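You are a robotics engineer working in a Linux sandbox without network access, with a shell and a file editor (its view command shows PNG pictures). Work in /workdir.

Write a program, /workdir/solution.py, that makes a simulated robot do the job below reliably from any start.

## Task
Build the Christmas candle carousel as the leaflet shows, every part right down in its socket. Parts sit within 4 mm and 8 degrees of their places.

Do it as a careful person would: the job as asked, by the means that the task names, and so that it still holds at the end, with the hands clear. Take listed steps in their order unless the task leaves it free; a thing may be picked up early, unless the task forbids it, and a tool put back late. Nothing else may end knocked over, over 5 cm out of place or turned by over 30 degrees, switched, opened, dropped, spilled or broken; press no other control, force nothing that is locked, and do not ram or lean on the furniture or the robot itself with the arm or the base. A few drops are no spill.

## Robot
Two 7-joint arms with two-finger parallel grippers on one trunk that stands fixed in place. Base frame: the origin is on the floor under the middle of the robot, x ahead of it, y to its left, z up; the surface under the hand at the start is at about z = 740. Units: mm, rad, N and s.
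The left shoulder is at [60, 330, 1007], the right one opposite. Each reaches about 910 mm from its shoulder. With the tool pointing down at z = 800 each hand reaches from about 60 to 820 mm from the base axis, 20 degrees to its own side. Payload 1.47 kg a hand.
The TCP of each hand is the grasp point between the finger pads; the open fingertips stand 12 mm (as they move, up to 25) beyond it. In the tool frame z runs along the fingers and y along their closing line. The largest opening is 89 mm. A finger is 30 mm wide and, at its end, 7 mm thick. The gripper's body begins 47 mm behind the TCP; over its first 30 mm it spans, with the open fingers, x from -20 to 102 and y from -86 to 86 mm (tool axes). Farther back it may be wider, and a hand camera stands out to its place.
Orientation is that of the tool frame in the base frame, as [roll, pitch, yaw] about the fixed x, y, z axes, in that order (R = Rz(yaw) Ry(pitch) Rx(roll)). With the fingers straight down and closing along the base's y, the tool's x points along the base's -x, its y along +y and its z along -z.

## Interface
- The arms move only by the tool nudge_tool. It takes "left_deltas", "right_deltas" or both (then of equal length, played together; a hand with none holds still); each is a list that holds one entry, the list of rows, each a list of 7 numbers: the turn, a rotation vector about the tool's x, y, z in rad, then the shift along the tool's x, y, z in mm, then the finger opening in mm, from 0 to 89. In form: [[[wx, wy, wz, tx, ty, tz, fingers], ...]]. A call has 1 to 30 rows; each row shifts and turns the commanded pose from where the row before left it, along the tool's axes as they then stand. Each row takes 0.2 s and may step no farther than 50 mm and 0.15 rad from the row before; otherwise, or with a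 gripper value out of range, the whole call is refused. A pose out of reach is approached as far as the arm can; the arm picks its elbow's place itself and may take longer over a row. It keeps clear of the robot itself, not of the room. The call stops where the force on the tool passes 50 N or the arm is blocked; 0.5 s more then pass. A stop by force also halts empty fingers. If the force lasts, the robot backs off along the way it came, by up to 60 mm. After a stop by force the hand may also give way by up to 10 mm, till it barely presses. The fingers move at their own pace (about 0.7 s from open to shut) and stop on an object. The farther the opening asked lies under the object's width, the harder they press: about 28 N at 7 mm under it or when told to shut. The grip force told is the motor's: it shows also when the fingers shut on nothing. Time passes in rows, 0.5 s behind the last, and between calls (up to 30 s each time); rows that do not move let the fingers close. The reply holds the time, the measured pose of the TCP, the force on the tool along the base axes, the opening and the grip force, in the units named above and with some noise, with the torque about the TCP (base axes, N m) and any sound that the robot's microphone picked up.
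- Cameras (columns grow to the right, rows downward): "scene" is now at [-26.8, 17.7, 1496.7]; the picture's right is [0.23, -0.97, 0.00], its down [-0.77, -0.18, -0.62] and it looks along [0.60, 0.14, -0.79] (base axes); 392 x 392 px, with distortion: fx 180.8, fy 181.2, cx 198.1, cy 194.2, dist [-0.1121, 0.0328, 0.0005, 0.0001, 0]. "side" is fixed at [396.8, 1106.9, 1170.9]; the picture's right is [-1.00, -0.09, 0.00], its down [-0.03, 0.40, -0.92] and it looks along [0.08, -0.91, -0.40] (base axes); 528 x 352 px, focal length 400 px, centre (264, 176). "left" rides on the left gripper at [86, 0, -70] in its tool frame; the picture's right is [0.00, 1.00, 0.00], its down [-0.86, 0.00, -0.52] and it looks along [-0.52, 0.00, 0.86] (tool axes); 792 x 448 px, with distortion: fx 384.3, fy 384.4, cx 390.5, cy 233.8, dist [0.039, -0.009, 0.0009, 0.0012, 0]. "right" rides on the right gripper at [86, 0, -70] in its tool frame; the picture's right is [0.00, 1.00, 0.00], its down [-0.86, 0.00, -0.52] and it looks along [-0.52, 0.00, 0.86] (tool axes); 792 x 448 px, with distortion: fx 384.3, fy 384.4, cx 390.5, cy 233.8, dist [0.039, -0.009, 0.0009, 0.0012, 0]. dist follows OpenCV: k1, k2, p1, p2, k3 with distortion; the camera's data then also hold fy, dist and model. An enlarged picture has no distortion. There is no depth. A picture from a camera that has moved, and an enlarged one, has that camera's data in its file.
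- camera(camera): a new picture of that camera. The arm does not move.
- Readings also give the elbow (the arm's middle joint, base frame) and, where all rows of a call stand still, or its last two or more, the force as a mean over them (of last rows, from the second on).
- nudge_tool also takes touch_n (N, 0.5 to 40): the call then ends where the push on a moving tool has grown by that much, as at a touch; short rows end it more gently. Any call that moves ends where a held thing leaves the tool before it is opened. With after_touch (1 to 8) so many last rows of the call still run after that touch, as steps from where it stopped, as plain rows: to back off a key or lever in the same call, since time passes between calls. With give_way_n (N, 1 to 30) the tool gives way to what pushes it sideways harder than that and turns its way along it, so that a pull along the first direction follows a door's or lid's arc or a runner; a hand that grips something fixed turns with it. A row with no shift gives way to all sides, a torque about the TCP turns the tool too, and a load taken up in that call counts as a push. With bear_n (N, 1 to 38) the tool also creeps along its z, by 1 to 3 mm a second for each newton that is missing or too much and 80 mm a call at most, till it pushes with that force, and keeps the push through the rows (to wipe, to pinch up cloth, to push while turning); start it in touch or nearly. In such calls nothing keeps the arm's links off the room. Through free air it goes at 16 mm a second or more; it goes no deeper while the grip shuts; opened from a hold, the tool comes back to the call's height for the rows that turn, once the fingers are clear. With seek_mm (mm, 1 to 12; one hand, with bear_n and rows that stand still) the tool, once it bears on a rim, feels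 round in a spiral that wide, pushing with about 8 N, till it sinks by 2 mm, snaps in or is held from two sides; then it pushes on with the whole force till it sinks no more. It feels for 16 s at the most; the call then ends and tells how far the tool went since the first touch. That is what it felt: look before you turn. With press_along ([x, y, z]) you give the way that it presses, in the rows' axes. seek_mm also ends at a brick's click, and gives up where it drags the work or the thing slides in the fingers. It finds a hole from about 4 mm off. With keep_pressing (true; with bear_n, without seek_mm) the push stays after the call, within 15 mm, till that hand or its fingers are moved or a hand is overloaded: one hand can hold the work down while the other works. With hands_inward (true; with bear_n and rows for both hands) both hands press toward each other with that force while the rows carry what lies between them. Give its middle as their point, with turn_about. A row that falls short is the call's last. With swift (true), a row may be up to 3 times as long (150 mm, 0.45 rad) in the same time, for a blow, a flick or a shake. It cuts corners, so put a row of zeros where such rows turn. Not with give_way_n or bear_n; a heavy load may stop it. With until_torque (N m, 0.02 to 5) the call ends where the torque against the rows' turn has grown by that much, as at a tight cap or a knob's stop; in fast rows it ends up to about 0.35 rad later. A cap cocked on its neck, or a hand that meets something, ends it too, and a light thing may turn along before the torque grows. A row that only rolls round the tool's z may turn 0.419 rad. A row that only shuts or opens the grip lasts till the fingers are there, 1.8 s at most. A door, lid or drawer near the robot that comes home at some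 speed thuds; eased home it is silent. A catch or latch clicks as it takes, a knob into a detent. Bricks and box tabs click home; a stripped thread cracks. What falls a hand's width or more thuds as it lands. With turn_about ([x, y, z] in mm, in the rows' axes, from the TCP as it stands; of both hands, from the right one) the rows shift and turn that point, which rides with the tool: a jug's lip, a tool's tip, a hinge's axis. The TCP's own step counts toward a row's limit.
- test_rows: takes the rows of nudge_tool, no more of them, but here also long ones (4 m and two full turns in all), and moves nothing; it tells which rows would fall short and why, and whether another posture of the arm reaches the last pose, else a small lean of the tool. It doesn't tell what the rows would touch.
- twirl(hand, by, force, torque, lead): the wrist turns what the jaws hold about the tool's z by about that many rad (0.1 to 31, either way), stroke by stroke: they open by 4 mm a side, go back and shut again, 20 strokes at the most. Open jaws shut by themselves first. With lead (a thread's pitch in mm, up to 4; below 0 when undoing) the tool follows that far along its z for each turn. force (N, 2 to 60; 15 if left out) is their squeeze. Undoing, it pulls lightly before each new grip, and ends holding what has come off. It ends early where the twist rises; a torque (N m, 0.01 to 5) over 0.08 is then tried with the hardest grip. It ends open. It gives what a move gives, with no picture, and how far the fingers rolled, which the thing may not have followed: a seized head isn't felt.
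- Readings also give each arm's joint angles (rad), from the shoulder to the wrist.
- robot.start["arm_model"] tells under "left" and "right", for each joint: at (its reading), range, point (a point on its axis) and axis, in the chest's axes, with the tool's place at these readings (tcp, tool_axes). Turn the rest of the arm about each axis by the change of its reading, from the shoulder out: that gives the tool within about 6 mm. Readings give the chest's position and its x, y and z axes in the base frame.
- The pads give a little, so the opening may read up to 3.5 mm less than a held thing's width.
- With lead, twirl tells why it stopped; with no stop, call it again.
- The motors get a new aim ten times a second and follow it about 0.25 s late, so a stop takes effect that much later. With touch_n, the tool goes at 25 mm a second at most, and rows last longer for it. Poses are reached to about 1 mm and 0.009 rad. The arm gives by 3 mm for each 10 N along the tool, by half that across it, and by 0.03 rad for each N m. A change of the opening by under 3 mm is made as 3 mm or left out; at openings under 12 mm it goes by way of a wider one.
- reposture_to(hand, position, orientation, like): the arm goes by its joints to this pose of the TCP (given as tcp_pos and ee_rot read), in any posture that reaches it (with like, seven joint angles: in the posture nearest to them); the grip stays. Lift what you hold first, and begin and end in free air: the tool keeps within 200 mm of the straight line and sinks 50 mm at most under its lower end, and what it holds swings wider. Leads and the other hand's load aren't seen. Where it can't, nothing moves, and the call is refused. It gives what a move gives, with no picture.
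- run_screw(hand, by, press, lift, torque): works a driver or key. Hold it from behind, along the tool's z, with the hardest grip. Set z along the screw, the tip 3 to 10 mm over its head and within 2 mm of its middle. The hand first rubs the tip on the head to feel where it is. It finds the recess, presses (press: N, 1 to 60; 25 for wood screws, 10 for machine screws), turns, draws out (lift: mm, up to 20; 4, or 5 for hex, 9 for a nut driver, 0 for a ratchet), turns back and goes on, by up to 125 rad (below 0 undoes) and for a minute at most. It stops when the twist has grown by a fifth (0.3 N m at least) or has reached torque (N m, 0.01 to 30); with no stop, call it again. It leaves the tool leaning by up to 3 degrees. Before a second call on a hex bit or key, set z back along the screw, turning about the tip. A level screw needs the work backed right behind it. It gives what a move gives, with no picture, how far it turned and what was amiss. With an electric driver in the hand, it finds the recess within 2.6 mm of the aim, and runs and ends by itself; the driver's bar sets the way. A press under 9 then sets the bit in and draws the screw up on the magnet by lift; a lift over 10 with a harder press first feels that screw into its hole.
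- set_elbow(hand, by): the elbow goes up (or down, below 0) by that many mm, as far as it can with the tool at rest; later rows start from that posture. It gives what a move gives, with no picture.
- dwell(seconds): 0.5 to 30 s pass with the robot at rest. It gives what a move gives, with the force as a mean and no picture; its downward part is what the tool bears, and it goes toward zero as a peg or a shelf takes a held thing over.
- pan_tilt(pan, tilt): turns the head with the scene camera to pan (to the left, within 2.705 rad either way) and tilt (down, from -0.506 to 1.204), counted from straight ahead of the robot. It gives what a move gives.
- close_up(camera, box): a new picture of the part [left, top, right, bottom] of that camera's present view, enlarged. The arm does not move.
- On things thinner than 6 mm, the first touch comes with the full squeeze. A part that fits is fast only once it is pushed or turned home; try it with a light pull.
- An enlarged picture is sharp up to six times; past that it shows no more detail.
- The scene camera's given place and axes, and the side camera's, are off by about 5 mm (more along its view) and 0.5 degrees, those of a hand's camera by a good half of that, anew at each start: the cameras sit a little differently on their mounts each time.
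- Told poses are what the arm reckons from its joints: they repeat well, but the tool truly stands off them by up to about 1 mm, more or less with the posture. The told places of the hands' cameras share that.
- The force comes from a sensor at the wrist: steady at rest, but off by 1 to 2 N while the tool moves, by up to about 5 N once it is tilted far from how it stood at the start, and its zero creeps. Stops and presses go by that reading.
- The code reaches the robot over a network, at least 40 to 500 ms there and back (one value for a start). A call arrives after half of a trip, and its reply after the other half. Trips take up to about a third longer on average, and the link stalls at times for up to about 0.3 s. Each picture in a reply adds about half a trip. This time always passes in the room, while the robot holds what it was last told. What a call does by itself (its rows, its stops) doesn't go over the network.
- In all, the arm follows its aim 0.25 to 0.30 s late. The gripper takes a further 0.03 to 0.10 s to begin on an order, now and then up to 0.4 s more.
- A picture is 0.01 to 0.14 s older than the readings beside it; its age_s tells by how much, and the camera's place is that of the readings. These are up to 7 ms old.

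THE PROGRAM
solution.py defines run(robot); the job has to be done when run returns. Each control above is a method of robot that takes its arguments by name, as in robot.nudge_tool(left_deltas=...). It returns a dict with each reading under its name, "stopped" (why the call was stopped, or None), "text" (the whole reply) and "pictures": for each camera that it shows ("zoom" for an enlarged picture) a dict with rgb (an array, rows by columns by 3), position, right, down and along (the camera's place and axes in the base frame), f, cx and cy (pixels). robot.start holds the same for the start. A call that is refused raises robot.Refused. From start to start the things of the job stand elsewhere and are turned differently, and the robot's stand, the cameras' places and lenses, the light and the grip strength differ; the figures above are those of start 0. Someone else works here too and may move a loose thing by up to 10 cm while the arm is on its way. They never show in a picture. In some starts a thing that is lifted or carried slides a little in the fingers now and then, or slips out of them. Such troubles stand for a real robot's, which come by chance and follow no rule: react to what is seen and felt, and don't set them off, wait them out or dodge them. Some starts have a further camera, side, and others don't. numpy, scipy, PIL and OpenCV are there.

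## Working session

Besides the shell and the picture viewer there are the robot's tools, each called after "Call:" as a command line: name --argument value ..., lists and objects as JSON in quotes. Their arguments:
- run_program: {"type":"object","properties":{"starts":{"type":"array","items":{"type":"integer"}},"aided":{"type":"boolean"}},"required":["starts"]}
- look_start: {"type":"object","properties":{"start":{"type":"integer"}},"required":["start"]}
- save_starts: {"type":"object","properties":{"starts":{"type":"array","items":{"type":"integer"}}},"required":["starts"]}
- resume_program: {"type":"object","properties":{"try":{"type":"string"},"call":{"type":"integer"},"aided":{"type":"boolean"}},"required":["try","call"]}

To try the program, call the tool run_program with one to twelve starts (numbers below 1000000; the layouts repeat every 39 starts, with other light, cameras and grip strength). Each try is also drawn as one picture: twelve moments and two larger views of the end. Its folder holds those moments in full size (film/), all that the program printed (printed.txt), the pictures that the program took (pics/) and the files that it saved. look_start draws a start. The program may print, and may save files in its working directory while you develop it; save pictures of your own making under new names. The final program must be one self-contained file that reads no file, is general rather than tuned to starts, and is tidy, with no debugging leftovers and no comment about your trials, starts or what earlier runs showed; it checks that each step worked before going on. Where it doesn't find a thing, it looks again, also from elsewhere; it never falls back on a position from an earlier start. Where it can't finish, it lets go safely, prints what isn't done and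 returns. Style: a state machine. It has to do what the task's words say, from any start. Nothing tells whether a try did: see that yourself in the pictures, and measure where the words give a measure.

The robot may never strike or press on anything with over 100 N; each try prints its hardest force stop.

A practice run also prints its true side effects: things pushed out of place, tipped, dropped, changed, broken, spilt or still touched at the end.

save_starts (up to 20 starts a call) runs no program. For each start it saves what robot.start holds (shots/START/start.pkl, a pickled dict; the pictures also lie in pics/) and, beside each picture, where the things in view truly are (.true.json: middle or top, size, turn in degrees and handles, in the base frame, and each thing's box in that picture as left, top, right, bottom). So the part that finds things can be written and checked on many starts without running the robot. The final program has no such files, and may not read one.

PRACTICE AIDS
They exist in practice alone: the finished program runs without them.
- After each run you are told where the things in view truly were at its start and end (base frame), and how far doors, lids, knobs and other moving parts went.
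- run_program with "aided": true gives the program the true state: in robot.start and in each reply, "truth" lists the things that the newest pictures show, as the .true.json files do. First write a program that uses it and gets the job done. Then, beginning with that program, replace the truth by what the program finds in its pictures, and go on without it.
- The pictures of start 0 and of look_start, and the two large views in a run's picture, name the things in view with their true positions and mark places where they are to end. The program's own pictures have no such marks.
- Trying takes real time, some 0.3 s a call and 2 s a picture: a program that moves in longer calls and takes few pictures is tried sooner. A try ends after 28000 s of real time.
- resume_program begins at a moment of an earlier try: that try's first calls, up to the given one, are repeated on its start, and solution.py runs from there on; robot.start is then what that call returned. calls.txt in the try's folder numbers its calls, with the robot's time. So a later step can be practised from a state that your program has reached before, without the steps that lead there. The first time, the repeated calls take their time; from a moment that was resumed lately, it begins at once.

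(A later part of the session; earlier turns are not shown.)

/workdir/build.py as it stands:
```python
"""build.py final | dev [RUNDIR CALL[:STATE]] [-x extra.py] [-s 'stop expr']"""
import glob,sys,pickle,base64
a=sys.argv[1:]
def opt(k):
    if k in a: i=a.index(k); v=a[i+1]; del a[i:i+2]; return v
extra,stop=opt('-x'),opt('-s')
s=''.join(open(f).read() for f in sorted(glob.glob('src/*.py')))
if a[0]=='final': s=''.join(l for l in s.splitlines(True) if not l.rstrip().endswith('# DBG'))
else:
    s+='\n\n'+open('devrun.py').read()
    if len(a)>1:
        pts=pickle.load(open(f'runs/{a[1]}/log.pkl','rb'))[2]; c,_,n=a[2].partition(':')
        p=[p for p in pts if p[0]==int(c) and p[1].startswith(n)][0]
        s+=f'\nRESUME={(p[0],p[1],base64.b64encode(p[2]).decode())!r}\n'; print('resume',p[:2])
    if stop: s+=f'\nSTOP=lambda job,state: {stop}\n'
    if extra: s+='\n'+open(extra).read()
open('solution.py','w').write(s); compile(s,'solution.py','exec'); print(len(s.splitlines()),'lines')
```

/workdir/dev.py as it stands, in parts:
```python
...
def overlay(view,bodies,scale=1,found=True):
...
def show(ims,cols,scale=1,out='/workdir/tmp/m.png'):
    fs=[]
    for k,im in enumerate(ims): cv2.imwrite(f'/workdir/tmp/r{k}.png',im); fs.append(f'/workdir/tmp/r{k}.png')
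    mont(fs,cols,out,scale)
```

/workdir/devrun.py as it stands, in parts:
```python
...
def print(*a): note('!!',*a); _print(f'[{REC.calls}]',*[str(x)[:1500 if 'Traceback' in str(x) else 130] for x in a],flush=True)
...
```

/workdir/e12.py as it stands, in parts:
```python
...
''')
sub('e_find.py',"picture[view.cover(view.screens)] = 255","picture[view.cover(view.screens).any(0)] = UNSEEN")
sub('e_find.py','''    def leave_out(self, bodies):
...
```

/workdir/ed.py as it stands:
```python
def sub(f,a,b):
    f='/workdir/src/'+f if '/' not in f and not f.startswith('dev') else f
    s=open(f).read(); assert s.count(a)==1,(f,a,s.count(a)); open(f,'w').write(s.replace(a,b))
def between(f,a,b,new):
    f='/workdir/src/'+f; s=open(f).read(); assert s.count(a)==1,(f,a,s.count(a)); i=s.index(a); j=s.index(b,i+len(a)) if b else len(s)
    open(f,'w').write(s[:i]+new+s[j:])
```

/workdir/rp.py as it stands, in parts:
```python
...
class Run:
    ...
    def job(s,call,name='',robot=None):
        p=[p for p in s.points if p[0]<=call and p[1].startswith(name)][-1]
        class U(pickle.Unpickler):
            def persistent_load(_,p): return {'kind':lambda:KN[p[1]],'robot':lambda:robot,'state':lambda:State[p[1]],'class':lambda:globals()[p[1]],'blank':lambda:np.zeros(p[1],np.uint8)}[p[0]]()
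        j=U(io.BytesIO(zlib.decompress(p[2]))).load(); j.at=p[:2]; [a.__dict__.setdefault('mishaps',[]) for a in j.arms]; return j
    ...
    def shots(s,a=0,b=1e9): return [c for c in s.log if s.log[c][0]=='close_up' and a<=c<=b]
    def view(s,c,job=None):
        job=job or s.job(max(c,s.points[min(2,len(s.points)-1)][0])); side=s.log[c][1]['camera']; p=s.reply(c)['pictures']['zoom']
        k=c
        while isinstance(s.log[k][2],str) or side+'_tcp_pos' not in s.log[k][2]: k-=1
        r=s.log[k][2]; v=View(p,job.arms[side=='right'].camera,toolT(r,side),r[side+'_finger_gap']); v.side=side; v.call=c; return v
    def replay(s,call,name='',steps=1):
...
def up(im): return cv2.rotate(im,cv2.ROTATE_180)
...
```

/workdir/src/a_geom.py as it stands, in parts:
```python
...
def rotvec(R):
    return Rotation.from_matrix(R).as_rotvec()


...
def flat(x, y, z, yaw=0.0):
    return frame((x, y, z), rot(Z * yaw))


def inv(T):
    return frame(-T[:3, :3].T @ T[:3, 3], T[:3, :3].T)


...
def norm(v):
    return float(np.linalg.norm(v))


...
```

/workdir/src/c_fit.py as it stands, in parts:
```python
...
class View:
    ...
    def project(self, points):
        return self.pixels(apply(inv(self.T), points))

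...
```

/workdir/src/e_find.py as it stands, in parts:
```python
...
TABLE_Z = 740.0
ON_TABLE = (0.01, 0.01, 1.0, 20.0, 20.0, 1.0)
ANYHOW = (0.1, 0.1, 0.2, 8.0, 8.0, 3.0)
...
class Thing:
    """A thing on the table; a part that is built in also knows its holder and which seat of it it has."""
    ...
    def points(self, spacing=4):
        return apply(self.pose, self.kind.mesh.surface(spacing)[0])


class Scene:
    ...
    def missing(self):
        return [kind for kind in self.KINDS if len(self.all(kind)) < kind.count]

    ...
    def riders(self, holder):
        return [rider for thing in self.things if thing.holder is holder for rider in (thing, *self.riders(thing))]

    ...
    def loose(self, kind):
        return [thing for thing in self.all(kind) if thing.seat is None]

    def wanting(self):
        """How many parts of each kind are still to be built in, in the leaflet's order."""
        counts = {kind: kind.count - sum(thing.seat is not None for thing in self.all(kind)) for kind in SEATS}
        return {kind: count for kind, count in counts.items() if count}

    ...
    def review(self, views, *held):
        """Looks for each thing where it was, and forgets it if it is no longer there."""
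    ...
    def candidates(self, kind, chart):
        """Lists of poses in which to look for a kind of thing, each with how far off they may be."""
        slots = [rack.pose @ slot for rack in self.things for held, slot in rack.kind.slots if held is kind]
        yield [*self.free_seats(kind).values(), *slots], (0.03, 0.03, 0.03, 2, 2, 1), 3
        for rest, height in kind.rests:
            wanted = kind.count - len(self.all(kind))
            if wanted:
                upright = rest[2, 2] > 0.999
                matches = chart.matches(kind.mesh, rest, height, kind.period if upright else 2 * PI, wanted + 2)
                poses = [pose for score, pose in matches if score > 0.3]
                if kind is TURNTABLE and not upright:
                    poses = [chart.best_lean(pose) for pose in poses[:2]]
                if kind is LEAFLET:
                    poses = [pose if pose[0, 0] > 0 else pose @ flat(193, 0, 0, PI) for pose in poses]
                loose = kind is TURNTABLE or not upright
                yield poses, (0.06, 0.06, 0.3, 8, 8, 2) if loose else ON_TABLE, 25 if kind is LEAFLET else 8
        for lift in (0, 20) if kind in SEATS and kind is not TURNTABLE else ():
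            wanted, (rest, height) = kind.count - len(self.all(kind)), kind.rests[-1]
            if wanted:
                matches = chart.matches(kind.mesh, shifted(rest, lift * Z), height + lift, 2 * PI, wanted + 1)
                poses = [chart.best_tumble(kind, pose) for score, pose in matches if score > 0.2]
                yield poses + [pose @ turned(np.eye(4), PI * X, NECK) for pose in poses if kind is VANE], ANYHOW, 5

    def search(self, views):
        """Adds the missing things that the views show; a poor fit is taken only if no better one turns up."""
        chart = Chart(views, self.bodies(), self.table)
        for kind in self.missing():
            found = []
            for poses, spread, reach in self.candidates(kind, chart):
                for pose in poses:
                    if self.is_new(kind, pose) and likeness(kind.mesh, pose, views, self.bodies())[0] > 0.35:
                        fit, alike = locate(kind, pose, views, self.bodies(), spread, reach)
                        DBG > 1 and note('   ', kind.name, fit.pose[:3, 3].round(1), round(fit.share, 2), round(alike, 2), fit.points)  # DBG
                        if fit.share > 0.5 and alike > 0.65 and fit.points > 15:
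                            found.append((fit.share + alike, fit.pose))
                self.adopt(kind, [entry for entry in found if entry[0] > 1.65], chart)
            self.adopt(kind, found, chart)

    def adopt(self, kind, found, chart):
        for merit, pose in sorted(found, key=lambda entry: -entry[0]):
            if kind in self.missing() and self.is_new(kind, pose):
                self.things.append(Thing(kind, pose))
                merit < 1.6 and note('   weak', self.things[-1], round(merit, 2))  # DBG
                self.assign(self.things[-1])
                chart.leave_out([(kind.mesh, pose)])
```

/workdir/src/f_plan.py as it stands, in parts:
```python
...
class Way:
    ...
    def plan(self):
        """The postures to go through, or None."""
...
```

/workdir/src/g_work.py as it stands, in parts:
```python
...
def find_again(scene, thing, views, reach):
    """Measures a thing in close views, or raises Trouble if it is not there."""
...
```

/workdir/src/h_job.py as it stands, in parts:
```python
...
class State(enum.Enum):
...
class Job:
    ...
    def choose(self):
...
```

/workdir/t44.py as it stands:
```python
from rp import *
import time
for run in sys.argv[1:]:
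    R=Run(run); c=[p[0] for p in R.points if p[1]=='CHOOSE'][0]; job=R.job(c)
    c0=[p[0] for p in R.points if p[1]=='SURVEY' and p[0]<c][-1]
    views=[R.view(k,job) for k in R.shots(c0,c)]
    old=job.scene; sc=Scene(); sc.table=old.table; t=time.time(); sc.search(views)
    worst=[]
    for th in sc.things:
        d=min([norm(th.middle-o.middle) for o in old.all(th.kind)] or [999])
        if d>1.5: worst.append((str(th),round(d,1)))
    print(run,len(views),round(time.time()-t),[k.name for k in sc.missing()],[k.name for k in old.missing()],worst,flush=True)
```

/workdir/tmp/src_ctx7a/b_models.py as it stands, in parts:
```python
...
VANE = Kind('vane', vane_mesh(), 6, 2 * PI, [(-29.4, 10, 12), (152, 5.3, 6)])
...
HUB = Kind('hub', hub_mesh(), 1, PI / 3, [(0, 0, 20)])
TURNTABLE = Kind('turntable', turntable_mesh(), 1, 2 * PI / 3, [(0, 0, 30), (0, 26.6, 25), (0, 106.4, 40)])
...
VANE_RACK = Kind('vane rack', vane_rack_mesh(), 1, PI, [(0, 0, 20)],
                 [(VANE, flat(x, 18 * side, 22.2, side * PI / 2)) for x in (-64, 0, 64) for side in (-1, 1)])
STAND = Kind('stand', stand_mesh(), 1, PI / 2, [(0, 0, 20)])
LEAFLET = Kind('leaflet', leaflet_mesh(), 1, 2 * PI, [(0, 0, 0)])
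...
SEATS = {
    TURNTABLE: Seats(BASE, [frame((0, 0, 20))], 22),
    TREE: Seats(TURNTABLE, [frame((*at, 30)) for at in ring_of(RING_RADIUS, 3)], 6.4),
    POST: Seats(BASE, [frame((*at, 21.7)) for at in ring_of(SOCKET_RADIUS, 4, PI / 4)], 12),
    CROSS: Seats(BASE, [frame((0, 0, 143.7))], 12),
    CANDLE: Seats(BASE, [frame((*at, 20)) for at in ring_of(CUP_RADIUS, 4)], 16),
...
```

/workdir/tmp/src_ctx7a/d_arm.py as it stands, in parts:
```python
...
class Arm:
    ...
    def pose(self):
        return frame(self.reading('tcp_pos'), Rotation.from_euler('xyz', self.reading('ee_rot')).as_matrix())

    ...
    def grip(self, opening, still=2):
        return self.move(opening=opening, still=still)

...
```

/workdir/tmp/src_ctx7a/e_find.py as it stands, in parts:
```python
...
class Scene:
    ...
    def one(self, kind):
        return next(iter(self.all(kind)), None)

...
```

View /workdir/tmp/m.png

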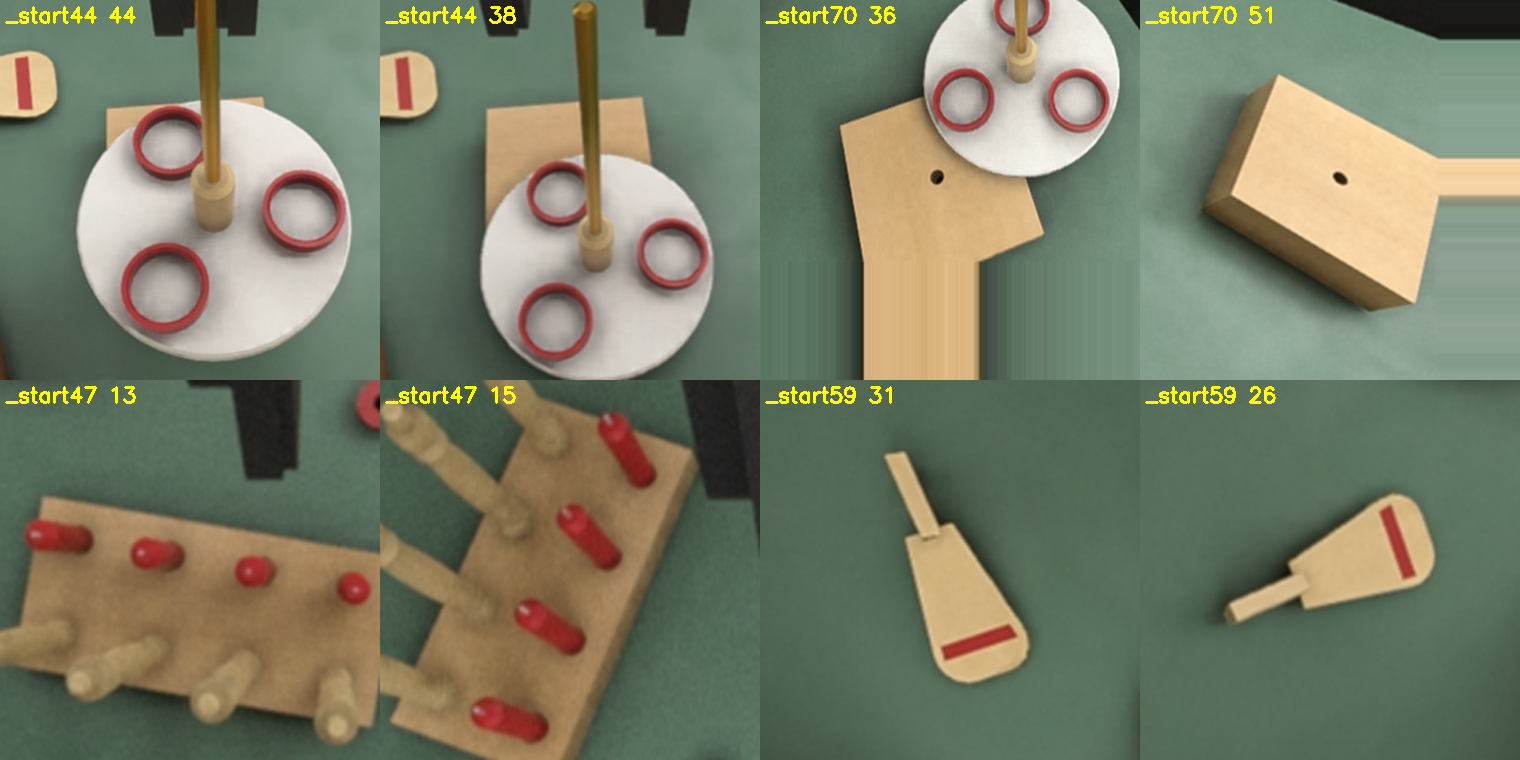

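```bash
cd /workdir && (DBG=2 python t44.py 025_start47 > tmp/o1.txt 2>&1 & DBG=2 python t44.py 025_start70 025_start59 > tmp/o2.txt 2>&1; wait); cat tmp/o1.txt | grep -e candle -e rack -e weak -e 025; grep -e stand -e vane -e weak -e 025 tmp/o2.txt
```

```text
    post rack [739.  382.9 739.5] 0.8 0.83 371
    post rack [ 734.7 -202.4  742.5] 0.58 0.74 497
    post rack [ 740.2 -168.6  742.4] 0.61 0.68 521
    vane rack [ 737.3 -185.5  740. ] 0.95 0.99 465
    vane rack [ 751.2 -187.7  740.1] 0.81 0.92 493
    vane rack [ 720.8 -182.9  740.1] 0.86 0.96 435
    candle [703.5 318.9 744.6] 0.84 0.97 44
    candle [712.2 364.3 744.3] 0.72 0.88 81
    candle [719.7 409.3 744.1] 0.77 0.82 73
    candle [727.3 455.  743.8] 0.81 0.87 73
    candle [720.1 409.3 740.1] 0.72 0.84 72
    candle [712.7 363.5 740.1] 0.77 0.82 77
    candle [711.6 365.6 811.1] 0.85 0.83 71
    candle [719.3 410.9 811.4] 0.78 0.81 73
    candle [715.6 411.9 818.1] 0.64 0.69 76
    candle [728.  405.4 747. ] 0.66 0.74 71
   weak candle at [712, 365, 783] 1.59
   weak tree at [845, -3, 770] 1.57
025_start47 10 47 [] [] [('candle at [720, 358, 774]', 13.5), ('vane at [663, -242, 763]', 1.6)]
    vane rack [ 495.9 -379.4  738.3] 0.93 0.99 568
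    vane rack [ 511.9 -378.   738.4] 0.76 0.92 573
    vane rack [ 477.3 -380.9  738.4] 0.75 0.91 570
    stand [353.9 168.5 740.2] 0.49 0.8 365
    stand [347.7 188.1 739.6] 0.43 0.77 372
    stand [341.3 176.1 739.8] 0.49 0.85 305
    vane [ 430.9 -366.6  761. ] 0.98 0.92 439
    vane [ 497.3 -397.2  761.1] 0.91 0.93 418
    vane [ 494.4 -361.2  761.4] 0.96 0.92 470
    vane [ 558.  -355.7  761. ] 1.0 0.91 441
    vane [ 758.4 -368.7  753.2] 1.0 0.93 298
    vane [ 363.5 -229.7  753.4] 0.96 0.91 408
    vane [394.8 194.1 754.8] 0.47 0.81 476
    vane [ 762.5 -387.4  753.9] 0.58 0.66 284
025_start70 10 30 ['stand'] [] []
    vane rack [724.8 -84.5 740.3] 0.96 0.99 541
    vane rack [734.1 -88.6 740.1] 0.4 0.92 533
    vane rack [701.1 -84.5 740.4] 0.77 0.88 540
    stand [ 630.3 -159.5  740.1] 0.24 0.44 410
    stand [ 655.1 -155.3  739.9] 0.39 0.52 267
    stand [ 648.8 -176.4  739.7] 0.23 0.51 363
    vane [ 661.5 -101.7  762.1] 0.24 0.53 278
    vane [660.9 -66.6 762.5] 0.24 0.36 438
    vane [ 591.7 -259.1  753.1] 0.97 0.93 465
    vane [ 806.8 -223.9  752.6] 0.92 0.93 435
    vane [844.4  21.3 753.5] 0.95 0.93 480
    vane [ 928.  -213.2  756.1] 0.91 0.91 481
    vane [484.1 -76.  752.9] 0.98 0.93 473
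    vane [616.1  -8.3 753.7] 0.95 0.92 465
    vane [713.  846.9 755.3] 0.47 0.72 174
    vane [855.1   9.9 755. ] 0.5 0.67 456
025_start59 10 20 ['stand'] ['stand'] [('vane at [912, -168, 750]', 5.5)]
```

```bash
cd /workdir && for r in 027_start40 027_start46 025_start56 025_start59; do grep -m1 "scene" runs/$r/notes.txt | grep -o "turntable at [^;]*"; grep "scene" runs/$r/notes.txt | tail -1| grep -o "stand at [^;]*"; done
```

```text
turntable at [410, 331, 837]
stand at [409, 330, 751]
turntable at [523, 196, 837]
stand at [526, 189, 752]
turntable at [526, 291, 838]
stand at [527, 292, 752]
turntable at [537, 421, 837]
stand at [537, 420, 751]
```

```bash
cd /workdir && cat > e13.py <<'EOF'
from ed import *
sub('e_find.py','''        """Lists of poses in which to look for a kind of thing, each with how far off they may be."""''',
'''        """Lists of poses in which to look for a kind of thing, each with how far off and how likely they are."""''')
sub('e_find.py','''(0.03, 0.03, 0.03, 2, 2, 1), 3\n''','''(0.03, 0.03, 0.03, 2, 2, 1), 3, 0.15\n''')
sub('e_find.py','''else ON_TABLE, 25 if kind is LEAFLET else 8\n''','''else ON_TABLE, 25 if kind is LEAFLET else 8, 0\n''')
sub('e_find.py','''if kind is VANE], ANYHOW, 5\n''','''if kind is VANE], ANYHOW, 5, -0.1\n''')
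sub('e_find.py','''for poses, spread, reach in self.candidates(kind, chart):''','''for poses, spread, reach, favour in self.candidates(kind, chart):''')
sub('e_find.py','''                        if fit.share > 0.5 and alike > 0.65 and fit.points > 15:
                            found.append((fit.share + alike, fit.pose))''','''                        if fit.share > (0.5 if kind in SEATS else 0.4) and alike > 0.65 and fit.points > 15:
                            found.append((fit.share + alike + favour, fit.pose))''')
sub('e_find.py','''            self.adopt(kind, found, chart)

''','''            self.adopt(kind, found, chart)
        for turntable in self.loose(TURNTABLE) if STAND in self.missing() else ():
            if turntable.pose[2, 2] > 0.99:  # its disc hides the stand in which it is stuck
                self.things.append(Thing(STAND, flat(*turntable.pose[:2, 3], TABLE_Z)))

''')
EOF
python e13.py && cat > t45.py <<'EOF'
from rp import *
import time
run,a,b=sys.argv[1],int(sys.argv[2]),int(sys.argv[3])
R=Run(*run.split('+')); job=R.job(a); sc=job.scene
views=[R.view(k,job) for k in R.shots(a,b)]
print(job.at,len(views))
before={id(t):t.pose.copy() for t in sc.things}; old=list(sc.things)
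t0=time.time(); sc.review(views,*[x.held for x in job.arms]); print('review',round(time.time()-t0),[str(t) for t in old if t not in sc.things])
for t in sc.things:
    d=inv(before[id(t)])@t.pose
    if norm(d[:3,3])>1.5 or (norm(rotvec(d[:3,:3]))>0.04 and t.kind.period): print('  ',t,'*' if t.holder else '',d[:3,3].round(1),np.degrees(rotvec(d[:3,:3])).round(1))
n=len(sc.things); t0=time.time(); sc.search(views); print('search',round(time.time()-t0),[(str(t),t.seat,np.degrees(Rotation.from_matrix(t.pose[:3,:3]).as_euler('xyz')).round()) for t in sc.things[n:]],'missing',[k.name for k in sc.missing()],'wanting',{k.name:c for k,c in sc.wanting().items()})
EOF
(DBG=1 python t45.py 027_start93 732 759 > tmp/o1.txt 2>&1 & DBG=2 python t45.py 027_start49 611 639 > tmp/o2.txt 2>&1; wait); cat tmp/o1.txt tmp/o2.txt
```

```text
(732, 'INSPECT') 11
review 26 []
   base at [581, 65, 762]  [0.1 1.4 1.6] [-0.2 -0.   0. ]
   turntable at [583, 65, 853] * [-0.4  1.1  0.1] [-0.1  1.8 -1.6]
   vane rack at [675, -185, 753]  [-0.3 -0.9  1.2] [0.1 0.1 0.2]
   post at [618, 8, 831] * [-1.5 -0.2  1.8] [ 0.1 -0.2  0. ]
   post at [639, 103, 830] * [1.1 1.  1.5] [-0.2  0.1  0. ]
   post at [524, 28, 830] * [-0.2  1.4  1.7] [-0.2 -0.1  0. ]
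   post at [544, 123, 830] * [-0.2  1.4  1.4] [-0.2 -0.1  0. ]
   candle at [665, 48, 801] * [0.1 1.5 1.7] [-0.2 -0.   0. ]
   candle at [564, -18, 801] * [-1.5  0.1  1.8] [ 0.  -0.2  0. ]
   candle at [599, 148, 799] * [ 1.4 -0.5  1.3] [0.  0.2 0. ]
   candle at [499, 83, 799] * [-0.5 -1.4  1.5] [ 0.2 -0.   0. ]
   stand at [470, 278, 752]  [ 0.7 -1.6 -0.3] [-0.   0.  -0.1]
   hub at [583, 65, 941] * [ 0.   0.3 -0.1] [ 4.2 -1.2  3.4]
   vane at [527, 25, 953] * [ 0.3  2.4 -0.7] [-4.4  1.2  3.2]
   vane at [575, 134, 951] * [-1.4  0.9  1.3] [ 1.  -4.3  3.4]
   vane at [639, 106, 950] * [-0.4  0.   0.3] [ 4.1 -1.2  3.5]
   vane at [646, 37, 951] * [ 0.9  0.4 -1.3] [3.  3.1 3.5]
   vane at [520, 94, 952] * [-1.   2.2  0.9] [-3.2 -3.1  3.3]
   vane at [594, -3, 952] * [ 1.   1.5 -1.7] [-0.8  4.2  3.5]
   tree at [569, 38, 821] * [-1.5 -0.6  0.6] [-1.7 -0.5 -1.6]
   tree at [566, 91, 820] * [ 0.8 -1.9  0.5] [ 1.6 -0.8 -1.6]
search 0 [] missing [] wanting {}
(611, 'SURVEY') 10
   review vane at [680, -251, 747] [-1.  -0.7  0. ] 0.69 0.73
   review tree at [554, 17, 818] [0.1 0.3 0.6] 0.67 0.83
review 29 ['vane at [680, -251, 747]']
    vane [ 728.9 -241.4  753.6] 0.64 0.78 140
    vane [ 728.6 -239.7  753.6] 0.62 0.76 214
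    vane [ 727.  -245.4  761.8] 0.94 0.92 181
    vane [ 727.8 -247.5  751.3] 0.96 0.95 174
search 5 [('vane at [680, -248, 750]', None, array([   9.,    4., -179.]))] missing [] wanting {'vane': 1}
```

```bash
cd /workdir && cat > t46.py <<'EOF'
from rp import *
R=Run('027_start49'); job=R.job(611); sc=job.scene
views=[R.view(k,job) for k in R.shots(611,639)]
sc.review(views); sc.search(views); t=sc.loose(VANE)[0]; print(t,Rotation.from_matrix(t.pose[:3,:3]).as_euler('xyz',degrees=True))
close=[R.view(k,job) for k in (607,609)]
find_again(sc,t,close,8); print(t,t.pose[:3,3],Rotation.from_matrix(t.pose[:3,:3]).as_euler('xyz',degrees=True))
ims=[]
for v in close:
    im=overlay(v,[t.body,sc.one(VANE_RACK).body],2); u=(v.project(t.middle)*2).astype(int)
    ims.append(up(im[max(0,u[1]-260):u[1]+260,max(0,u[0]-330):u[0]+330]))
show(ims,2,1)
import time; t0=time.time(); job.choose(); p=job.plan; print(job.errand,p.arm.side,round(p.cost,1),p.grip.width,time.time()-t0)
EOF
DBG=1 python t46.py
```

```text
   review vane at [680, -251, 747] [-1.  -0.7  0. ] 0.69 0.73
   review tree at [554, 17, 818] [0.1 0.3 0.6] 0.67 0.83
vane at [680, -248, 750] [   8.91    3.5  -179.43]
   found vane at [680, -248, 750] [-0.62 -0.11  1.49] [ 0.1 -0.5  0.1] z 752.74 0.98 1.0 586
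vane at [679, -248, 751] [ 727.2  -247.57  752.74] [   8.85    3.99 -179.33]
State.CARRY right 3.4 7.900000000000006 1.2504947185516357
```

View /workdir/tmp/m.png

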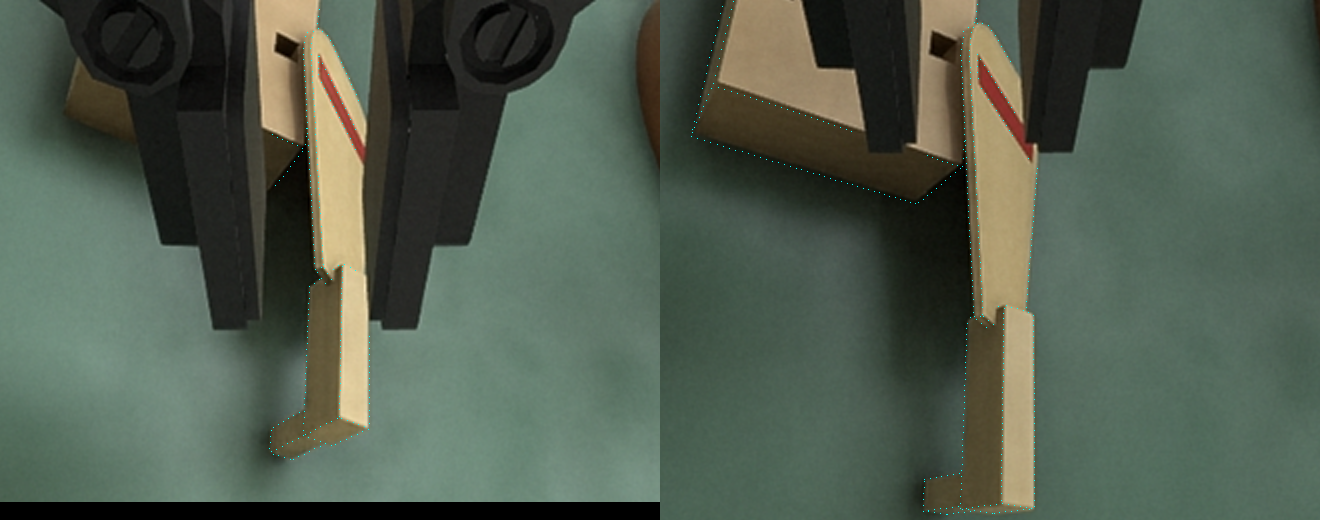

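```bash
cd /workdir && cat > t47.py <<'EOF'
from rp import *
import time
for run in sys.argv[1:]:
    R=Run(run)
    for i,(c,n,_) in enumerate(R.points):
        if n=='RELEASE':
            j=R.job(c,'RELEASE')
            if j.plan.thing.kind is VANE and j.errand is State.CARRY and len(j.scene.riders(j.scene.one(HUB)))>=3:
                log=[]; globals()['note']=lambda *a: log.append(a)
                import dev; dev.note=note
                t0=time.time(); import io,contextlib
                with contextlib.redirect_stdout(io.StringIO()): j,st=R.replay(c,'RELEASE')
                old=R.job(R.points[i+1][0],R.points[i+1][1])
                d=inv(old.scene.one(HUB).pose)@j.scene.one(HUB).pose
                print(run[-8:],c,st.name,round(time.time()-t0),d[:3,3].round(1),np.degrees(rotvec(d[:3,:3])).round(1),*[(l[-3],l[-2]) for l in log if 'found' in l[0]],*[(l[-2],l[-1]) for l in log if 'seated' in l[0]],flush=True)
EOF
(python t47.py 027_start93 027_start46 027_start102 027_start40 > tmp/o1.txt 2>&1 & python t47.py 027_start49 027_start50 027_start51 027_start55 > tmp/o2.txt 2>&1; wait); cat tmp/o1.txt tmp/o2.txt | sed 's/np.float64//g; s/array//g' | cut -c1-200
```

```text
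_start93 584 CHOOSE 3 [-0. -0.  0.] [-0.1  0.   0.1] ((0.96), (0.99)) ((0.93), (0.92)) (([-0.06, -0.12,  0.15]), ([0.1, 1.6, 0.3]))
_start93 665 CHOOSE 3 [-0.  0. -0.] [ 0.   0.  -0.1] ((0.97), (0.99)) ((0.97), (0.95)) (([ 0.19, -0.09,  0.32]), ([ 0.1,  1.8, -0.1]))
_start93 729 CHOOSE 3 [ 0.   0.3 -0. ] [ 4.2 -1.4  3.5] ((0.96), (0.99)) ((0.9), (0.94)) (([-0.02, -0.02,  0.17]), ([0.3, 1.6, 0.3]))
_start46 608 CHOOSE 3 [ 0.   0.1 -0.1] [ 0.1  0.  -0. ] ((0.95), (0.97)) ((0.96), (0.93)) (([0.22, 0.06, 0.13]), ([-0.2,  1.8,  0.4]))
_start46 664 CHOOSE 3 [0.  0.2 0. ] [ 2.2  0.3 -1.7] ((0.92), (1.0)) ((0.98), (0.92)) (([-0.03, -0.03,  0.3 ]), ([-0. ,  1.9,  0.4]))
_start46 788 CHOOSE 3 [ 0.3 -0.1 -0.1] [-0.1 -4.  -1.8] ((0.97), (0.99)) ((0.94), (0.8)) (([-0.02, -0.36,  0.22]), ([ 0.3,  2.1, -0.1]))
start102 787 CHOOSE 3 [-0.  0. -0.] [0.  0.  0.1] ((0.94), (0.98)) ((0.86), (0.92)) (([-0.1 , -0.14,  0.1 ]), ([-0.1,  2. , -0.3]))
start102 842 CHOOSE 3 [ 0.  0. -0.] [ 0.  -0.  -0.1] ((0.98), (0.99)) ((0.85), (0.94)) (([0.12, 0.26, 0.42]), ([-0.6,  1.5,  0.2]))
start102 901 CHOOSE 3 [-0.2  0.  -0.3] [0.  5.  3.5] ((0.96), (0.99)) ((0.97), (0.92)) (([-0.  , -0.17,  0.24]), ([-0.4,  1.8,  0.2]))
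_start40 532 CHOOSE 3 [-0.   0.  -0.1] [ 0. -0. -0.] ((0.98), (0.99)) ((0.98), (0.92)) (([-0.04, -0.  ,  0.21]), ([0.2, 1.7, 0.4]))
_start40 559 CHOOSE 3 [ 0. -0. -0.] [-0.1 -0.1 -0.2] ((0.92), (1.0)) ((0.94), (0.92)) (([-0.08, -0.22,  0.2 ]), ([0. , 1.7, 0.3]))
_start40 588 CHOOSE 3 [-0. -0.  0.] [-0.1  0.   0.5] ((0.96), (0.99)) ((0.97), (0.93)) (([0.06, 0.23, 0.42]), ([0.2, 1.8, 0.6]))
_start49 563 CHOOSE 3 [-0. -0. -0.] [ 0.  0. -0.] ((0.96), (0.98)) ((0.93), (0.92)) (([-0.12,  0.2 ,  0.12]), ([-0. ,  1.7,  0.1]))
_start49 599 CHOOSE 3 [ 0.  -0.  -0.1] [-0.  -0.1 -0.2] ((0.96), (0.98)) ((0.98), (0.93)) (([0.04, 0.2 , 0.33]), ([-0.3,  1.9,  0.2]))
_start49 976 CHOOSE 3 [-0.  0. -0.] [ 0.   0.  -0.1] ((0.99), (1.0)) ((0.95), (0.94)) (([0.13, 0.02, 0.45]), ([-0.2,  2. ,  0.2]))
_start50 545 CHOOSE 3 [-0.  0. -0.] [0.  0.  0.1] ((0.95), (0.98)) ((0.91), (0.92)) (([ 0.03, -0.14,  0.42]), ([0.4, 1.7, 0.2]))
_start50 569 CHOOSE 3 [-0.  0. -0.] [-0.   0.1 -0.2] ((0.96), (1.0)) ((0.94), (0.93)) (([ 0.03, -0.21,  0.38]), ([ 0.4,  1.9, -0.1]))
_start50 629 CHOOSE 3 [-0.   0.2 -0.1] [ 3.5  1.4 -0. ] ((0.95), (0.99)) ((0.97), (0.92)) (([-0.  , -0.07,  0.36]), ([0.1, 1.5, 0.6]))
_start51 571 CHOOSE 3 [ 0. -0. -0.] [-0.  0. -0.] ((0.96), (1.0)) ((0.96), (0.92)) (([0.08, 0.09, 0.07]), ([-0.3,  1.8,  0. ]))
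_start51 596 CHOOSE 3 [-0.  0. -0.] [ 0.  0. -0.] ((0.98), (0.99)) ((0.96), (0.94)) (([ 0.08, -0.07,  0.25]), ([0.2, 1.9, 0.1]))
_start51 651 CHOOSE 3 [ 0.  0. -0.] [-0.  -0.  -0.9] ((0.96), (0.98)) ((0.99), (0.92)) (([ 0.13, -0.04,  0.27]), ([0.1, 1.9, 0.4]))
_start55 640 CHOOSE 3 [-0.  0. -0.] [ 0.   0.  -0.1] ((0.97), (1.0)) ((0.9), (0.92)) (([ 0.05, -0.26,  0.24]), ([0.1, 2.1, 0. ]))
_start55 666 CHOOSE 3 [-0.1  0.1 -0. ] [1.4 1.4 1.5] ((0.92), (0.99)) ((0.92), (0.91)) (([-0.17, -0.11,  0.28]), ([ 0.4,  1.9, -0.1]))
_start55 688 CHOOSE 3 [-0.1 -0.2 -0.4] [-4.5  2.6 -3.7] ((0.97), (0.99)) ((0.95), (0.92)) (([0.05, 0.04, 0.26]), ([0.2, 2. , 0.7]))
```

```bash
cd /workdir && cp -r src tmp/src_ctx8a && python build.py dev
```

```text
2411 lines
```

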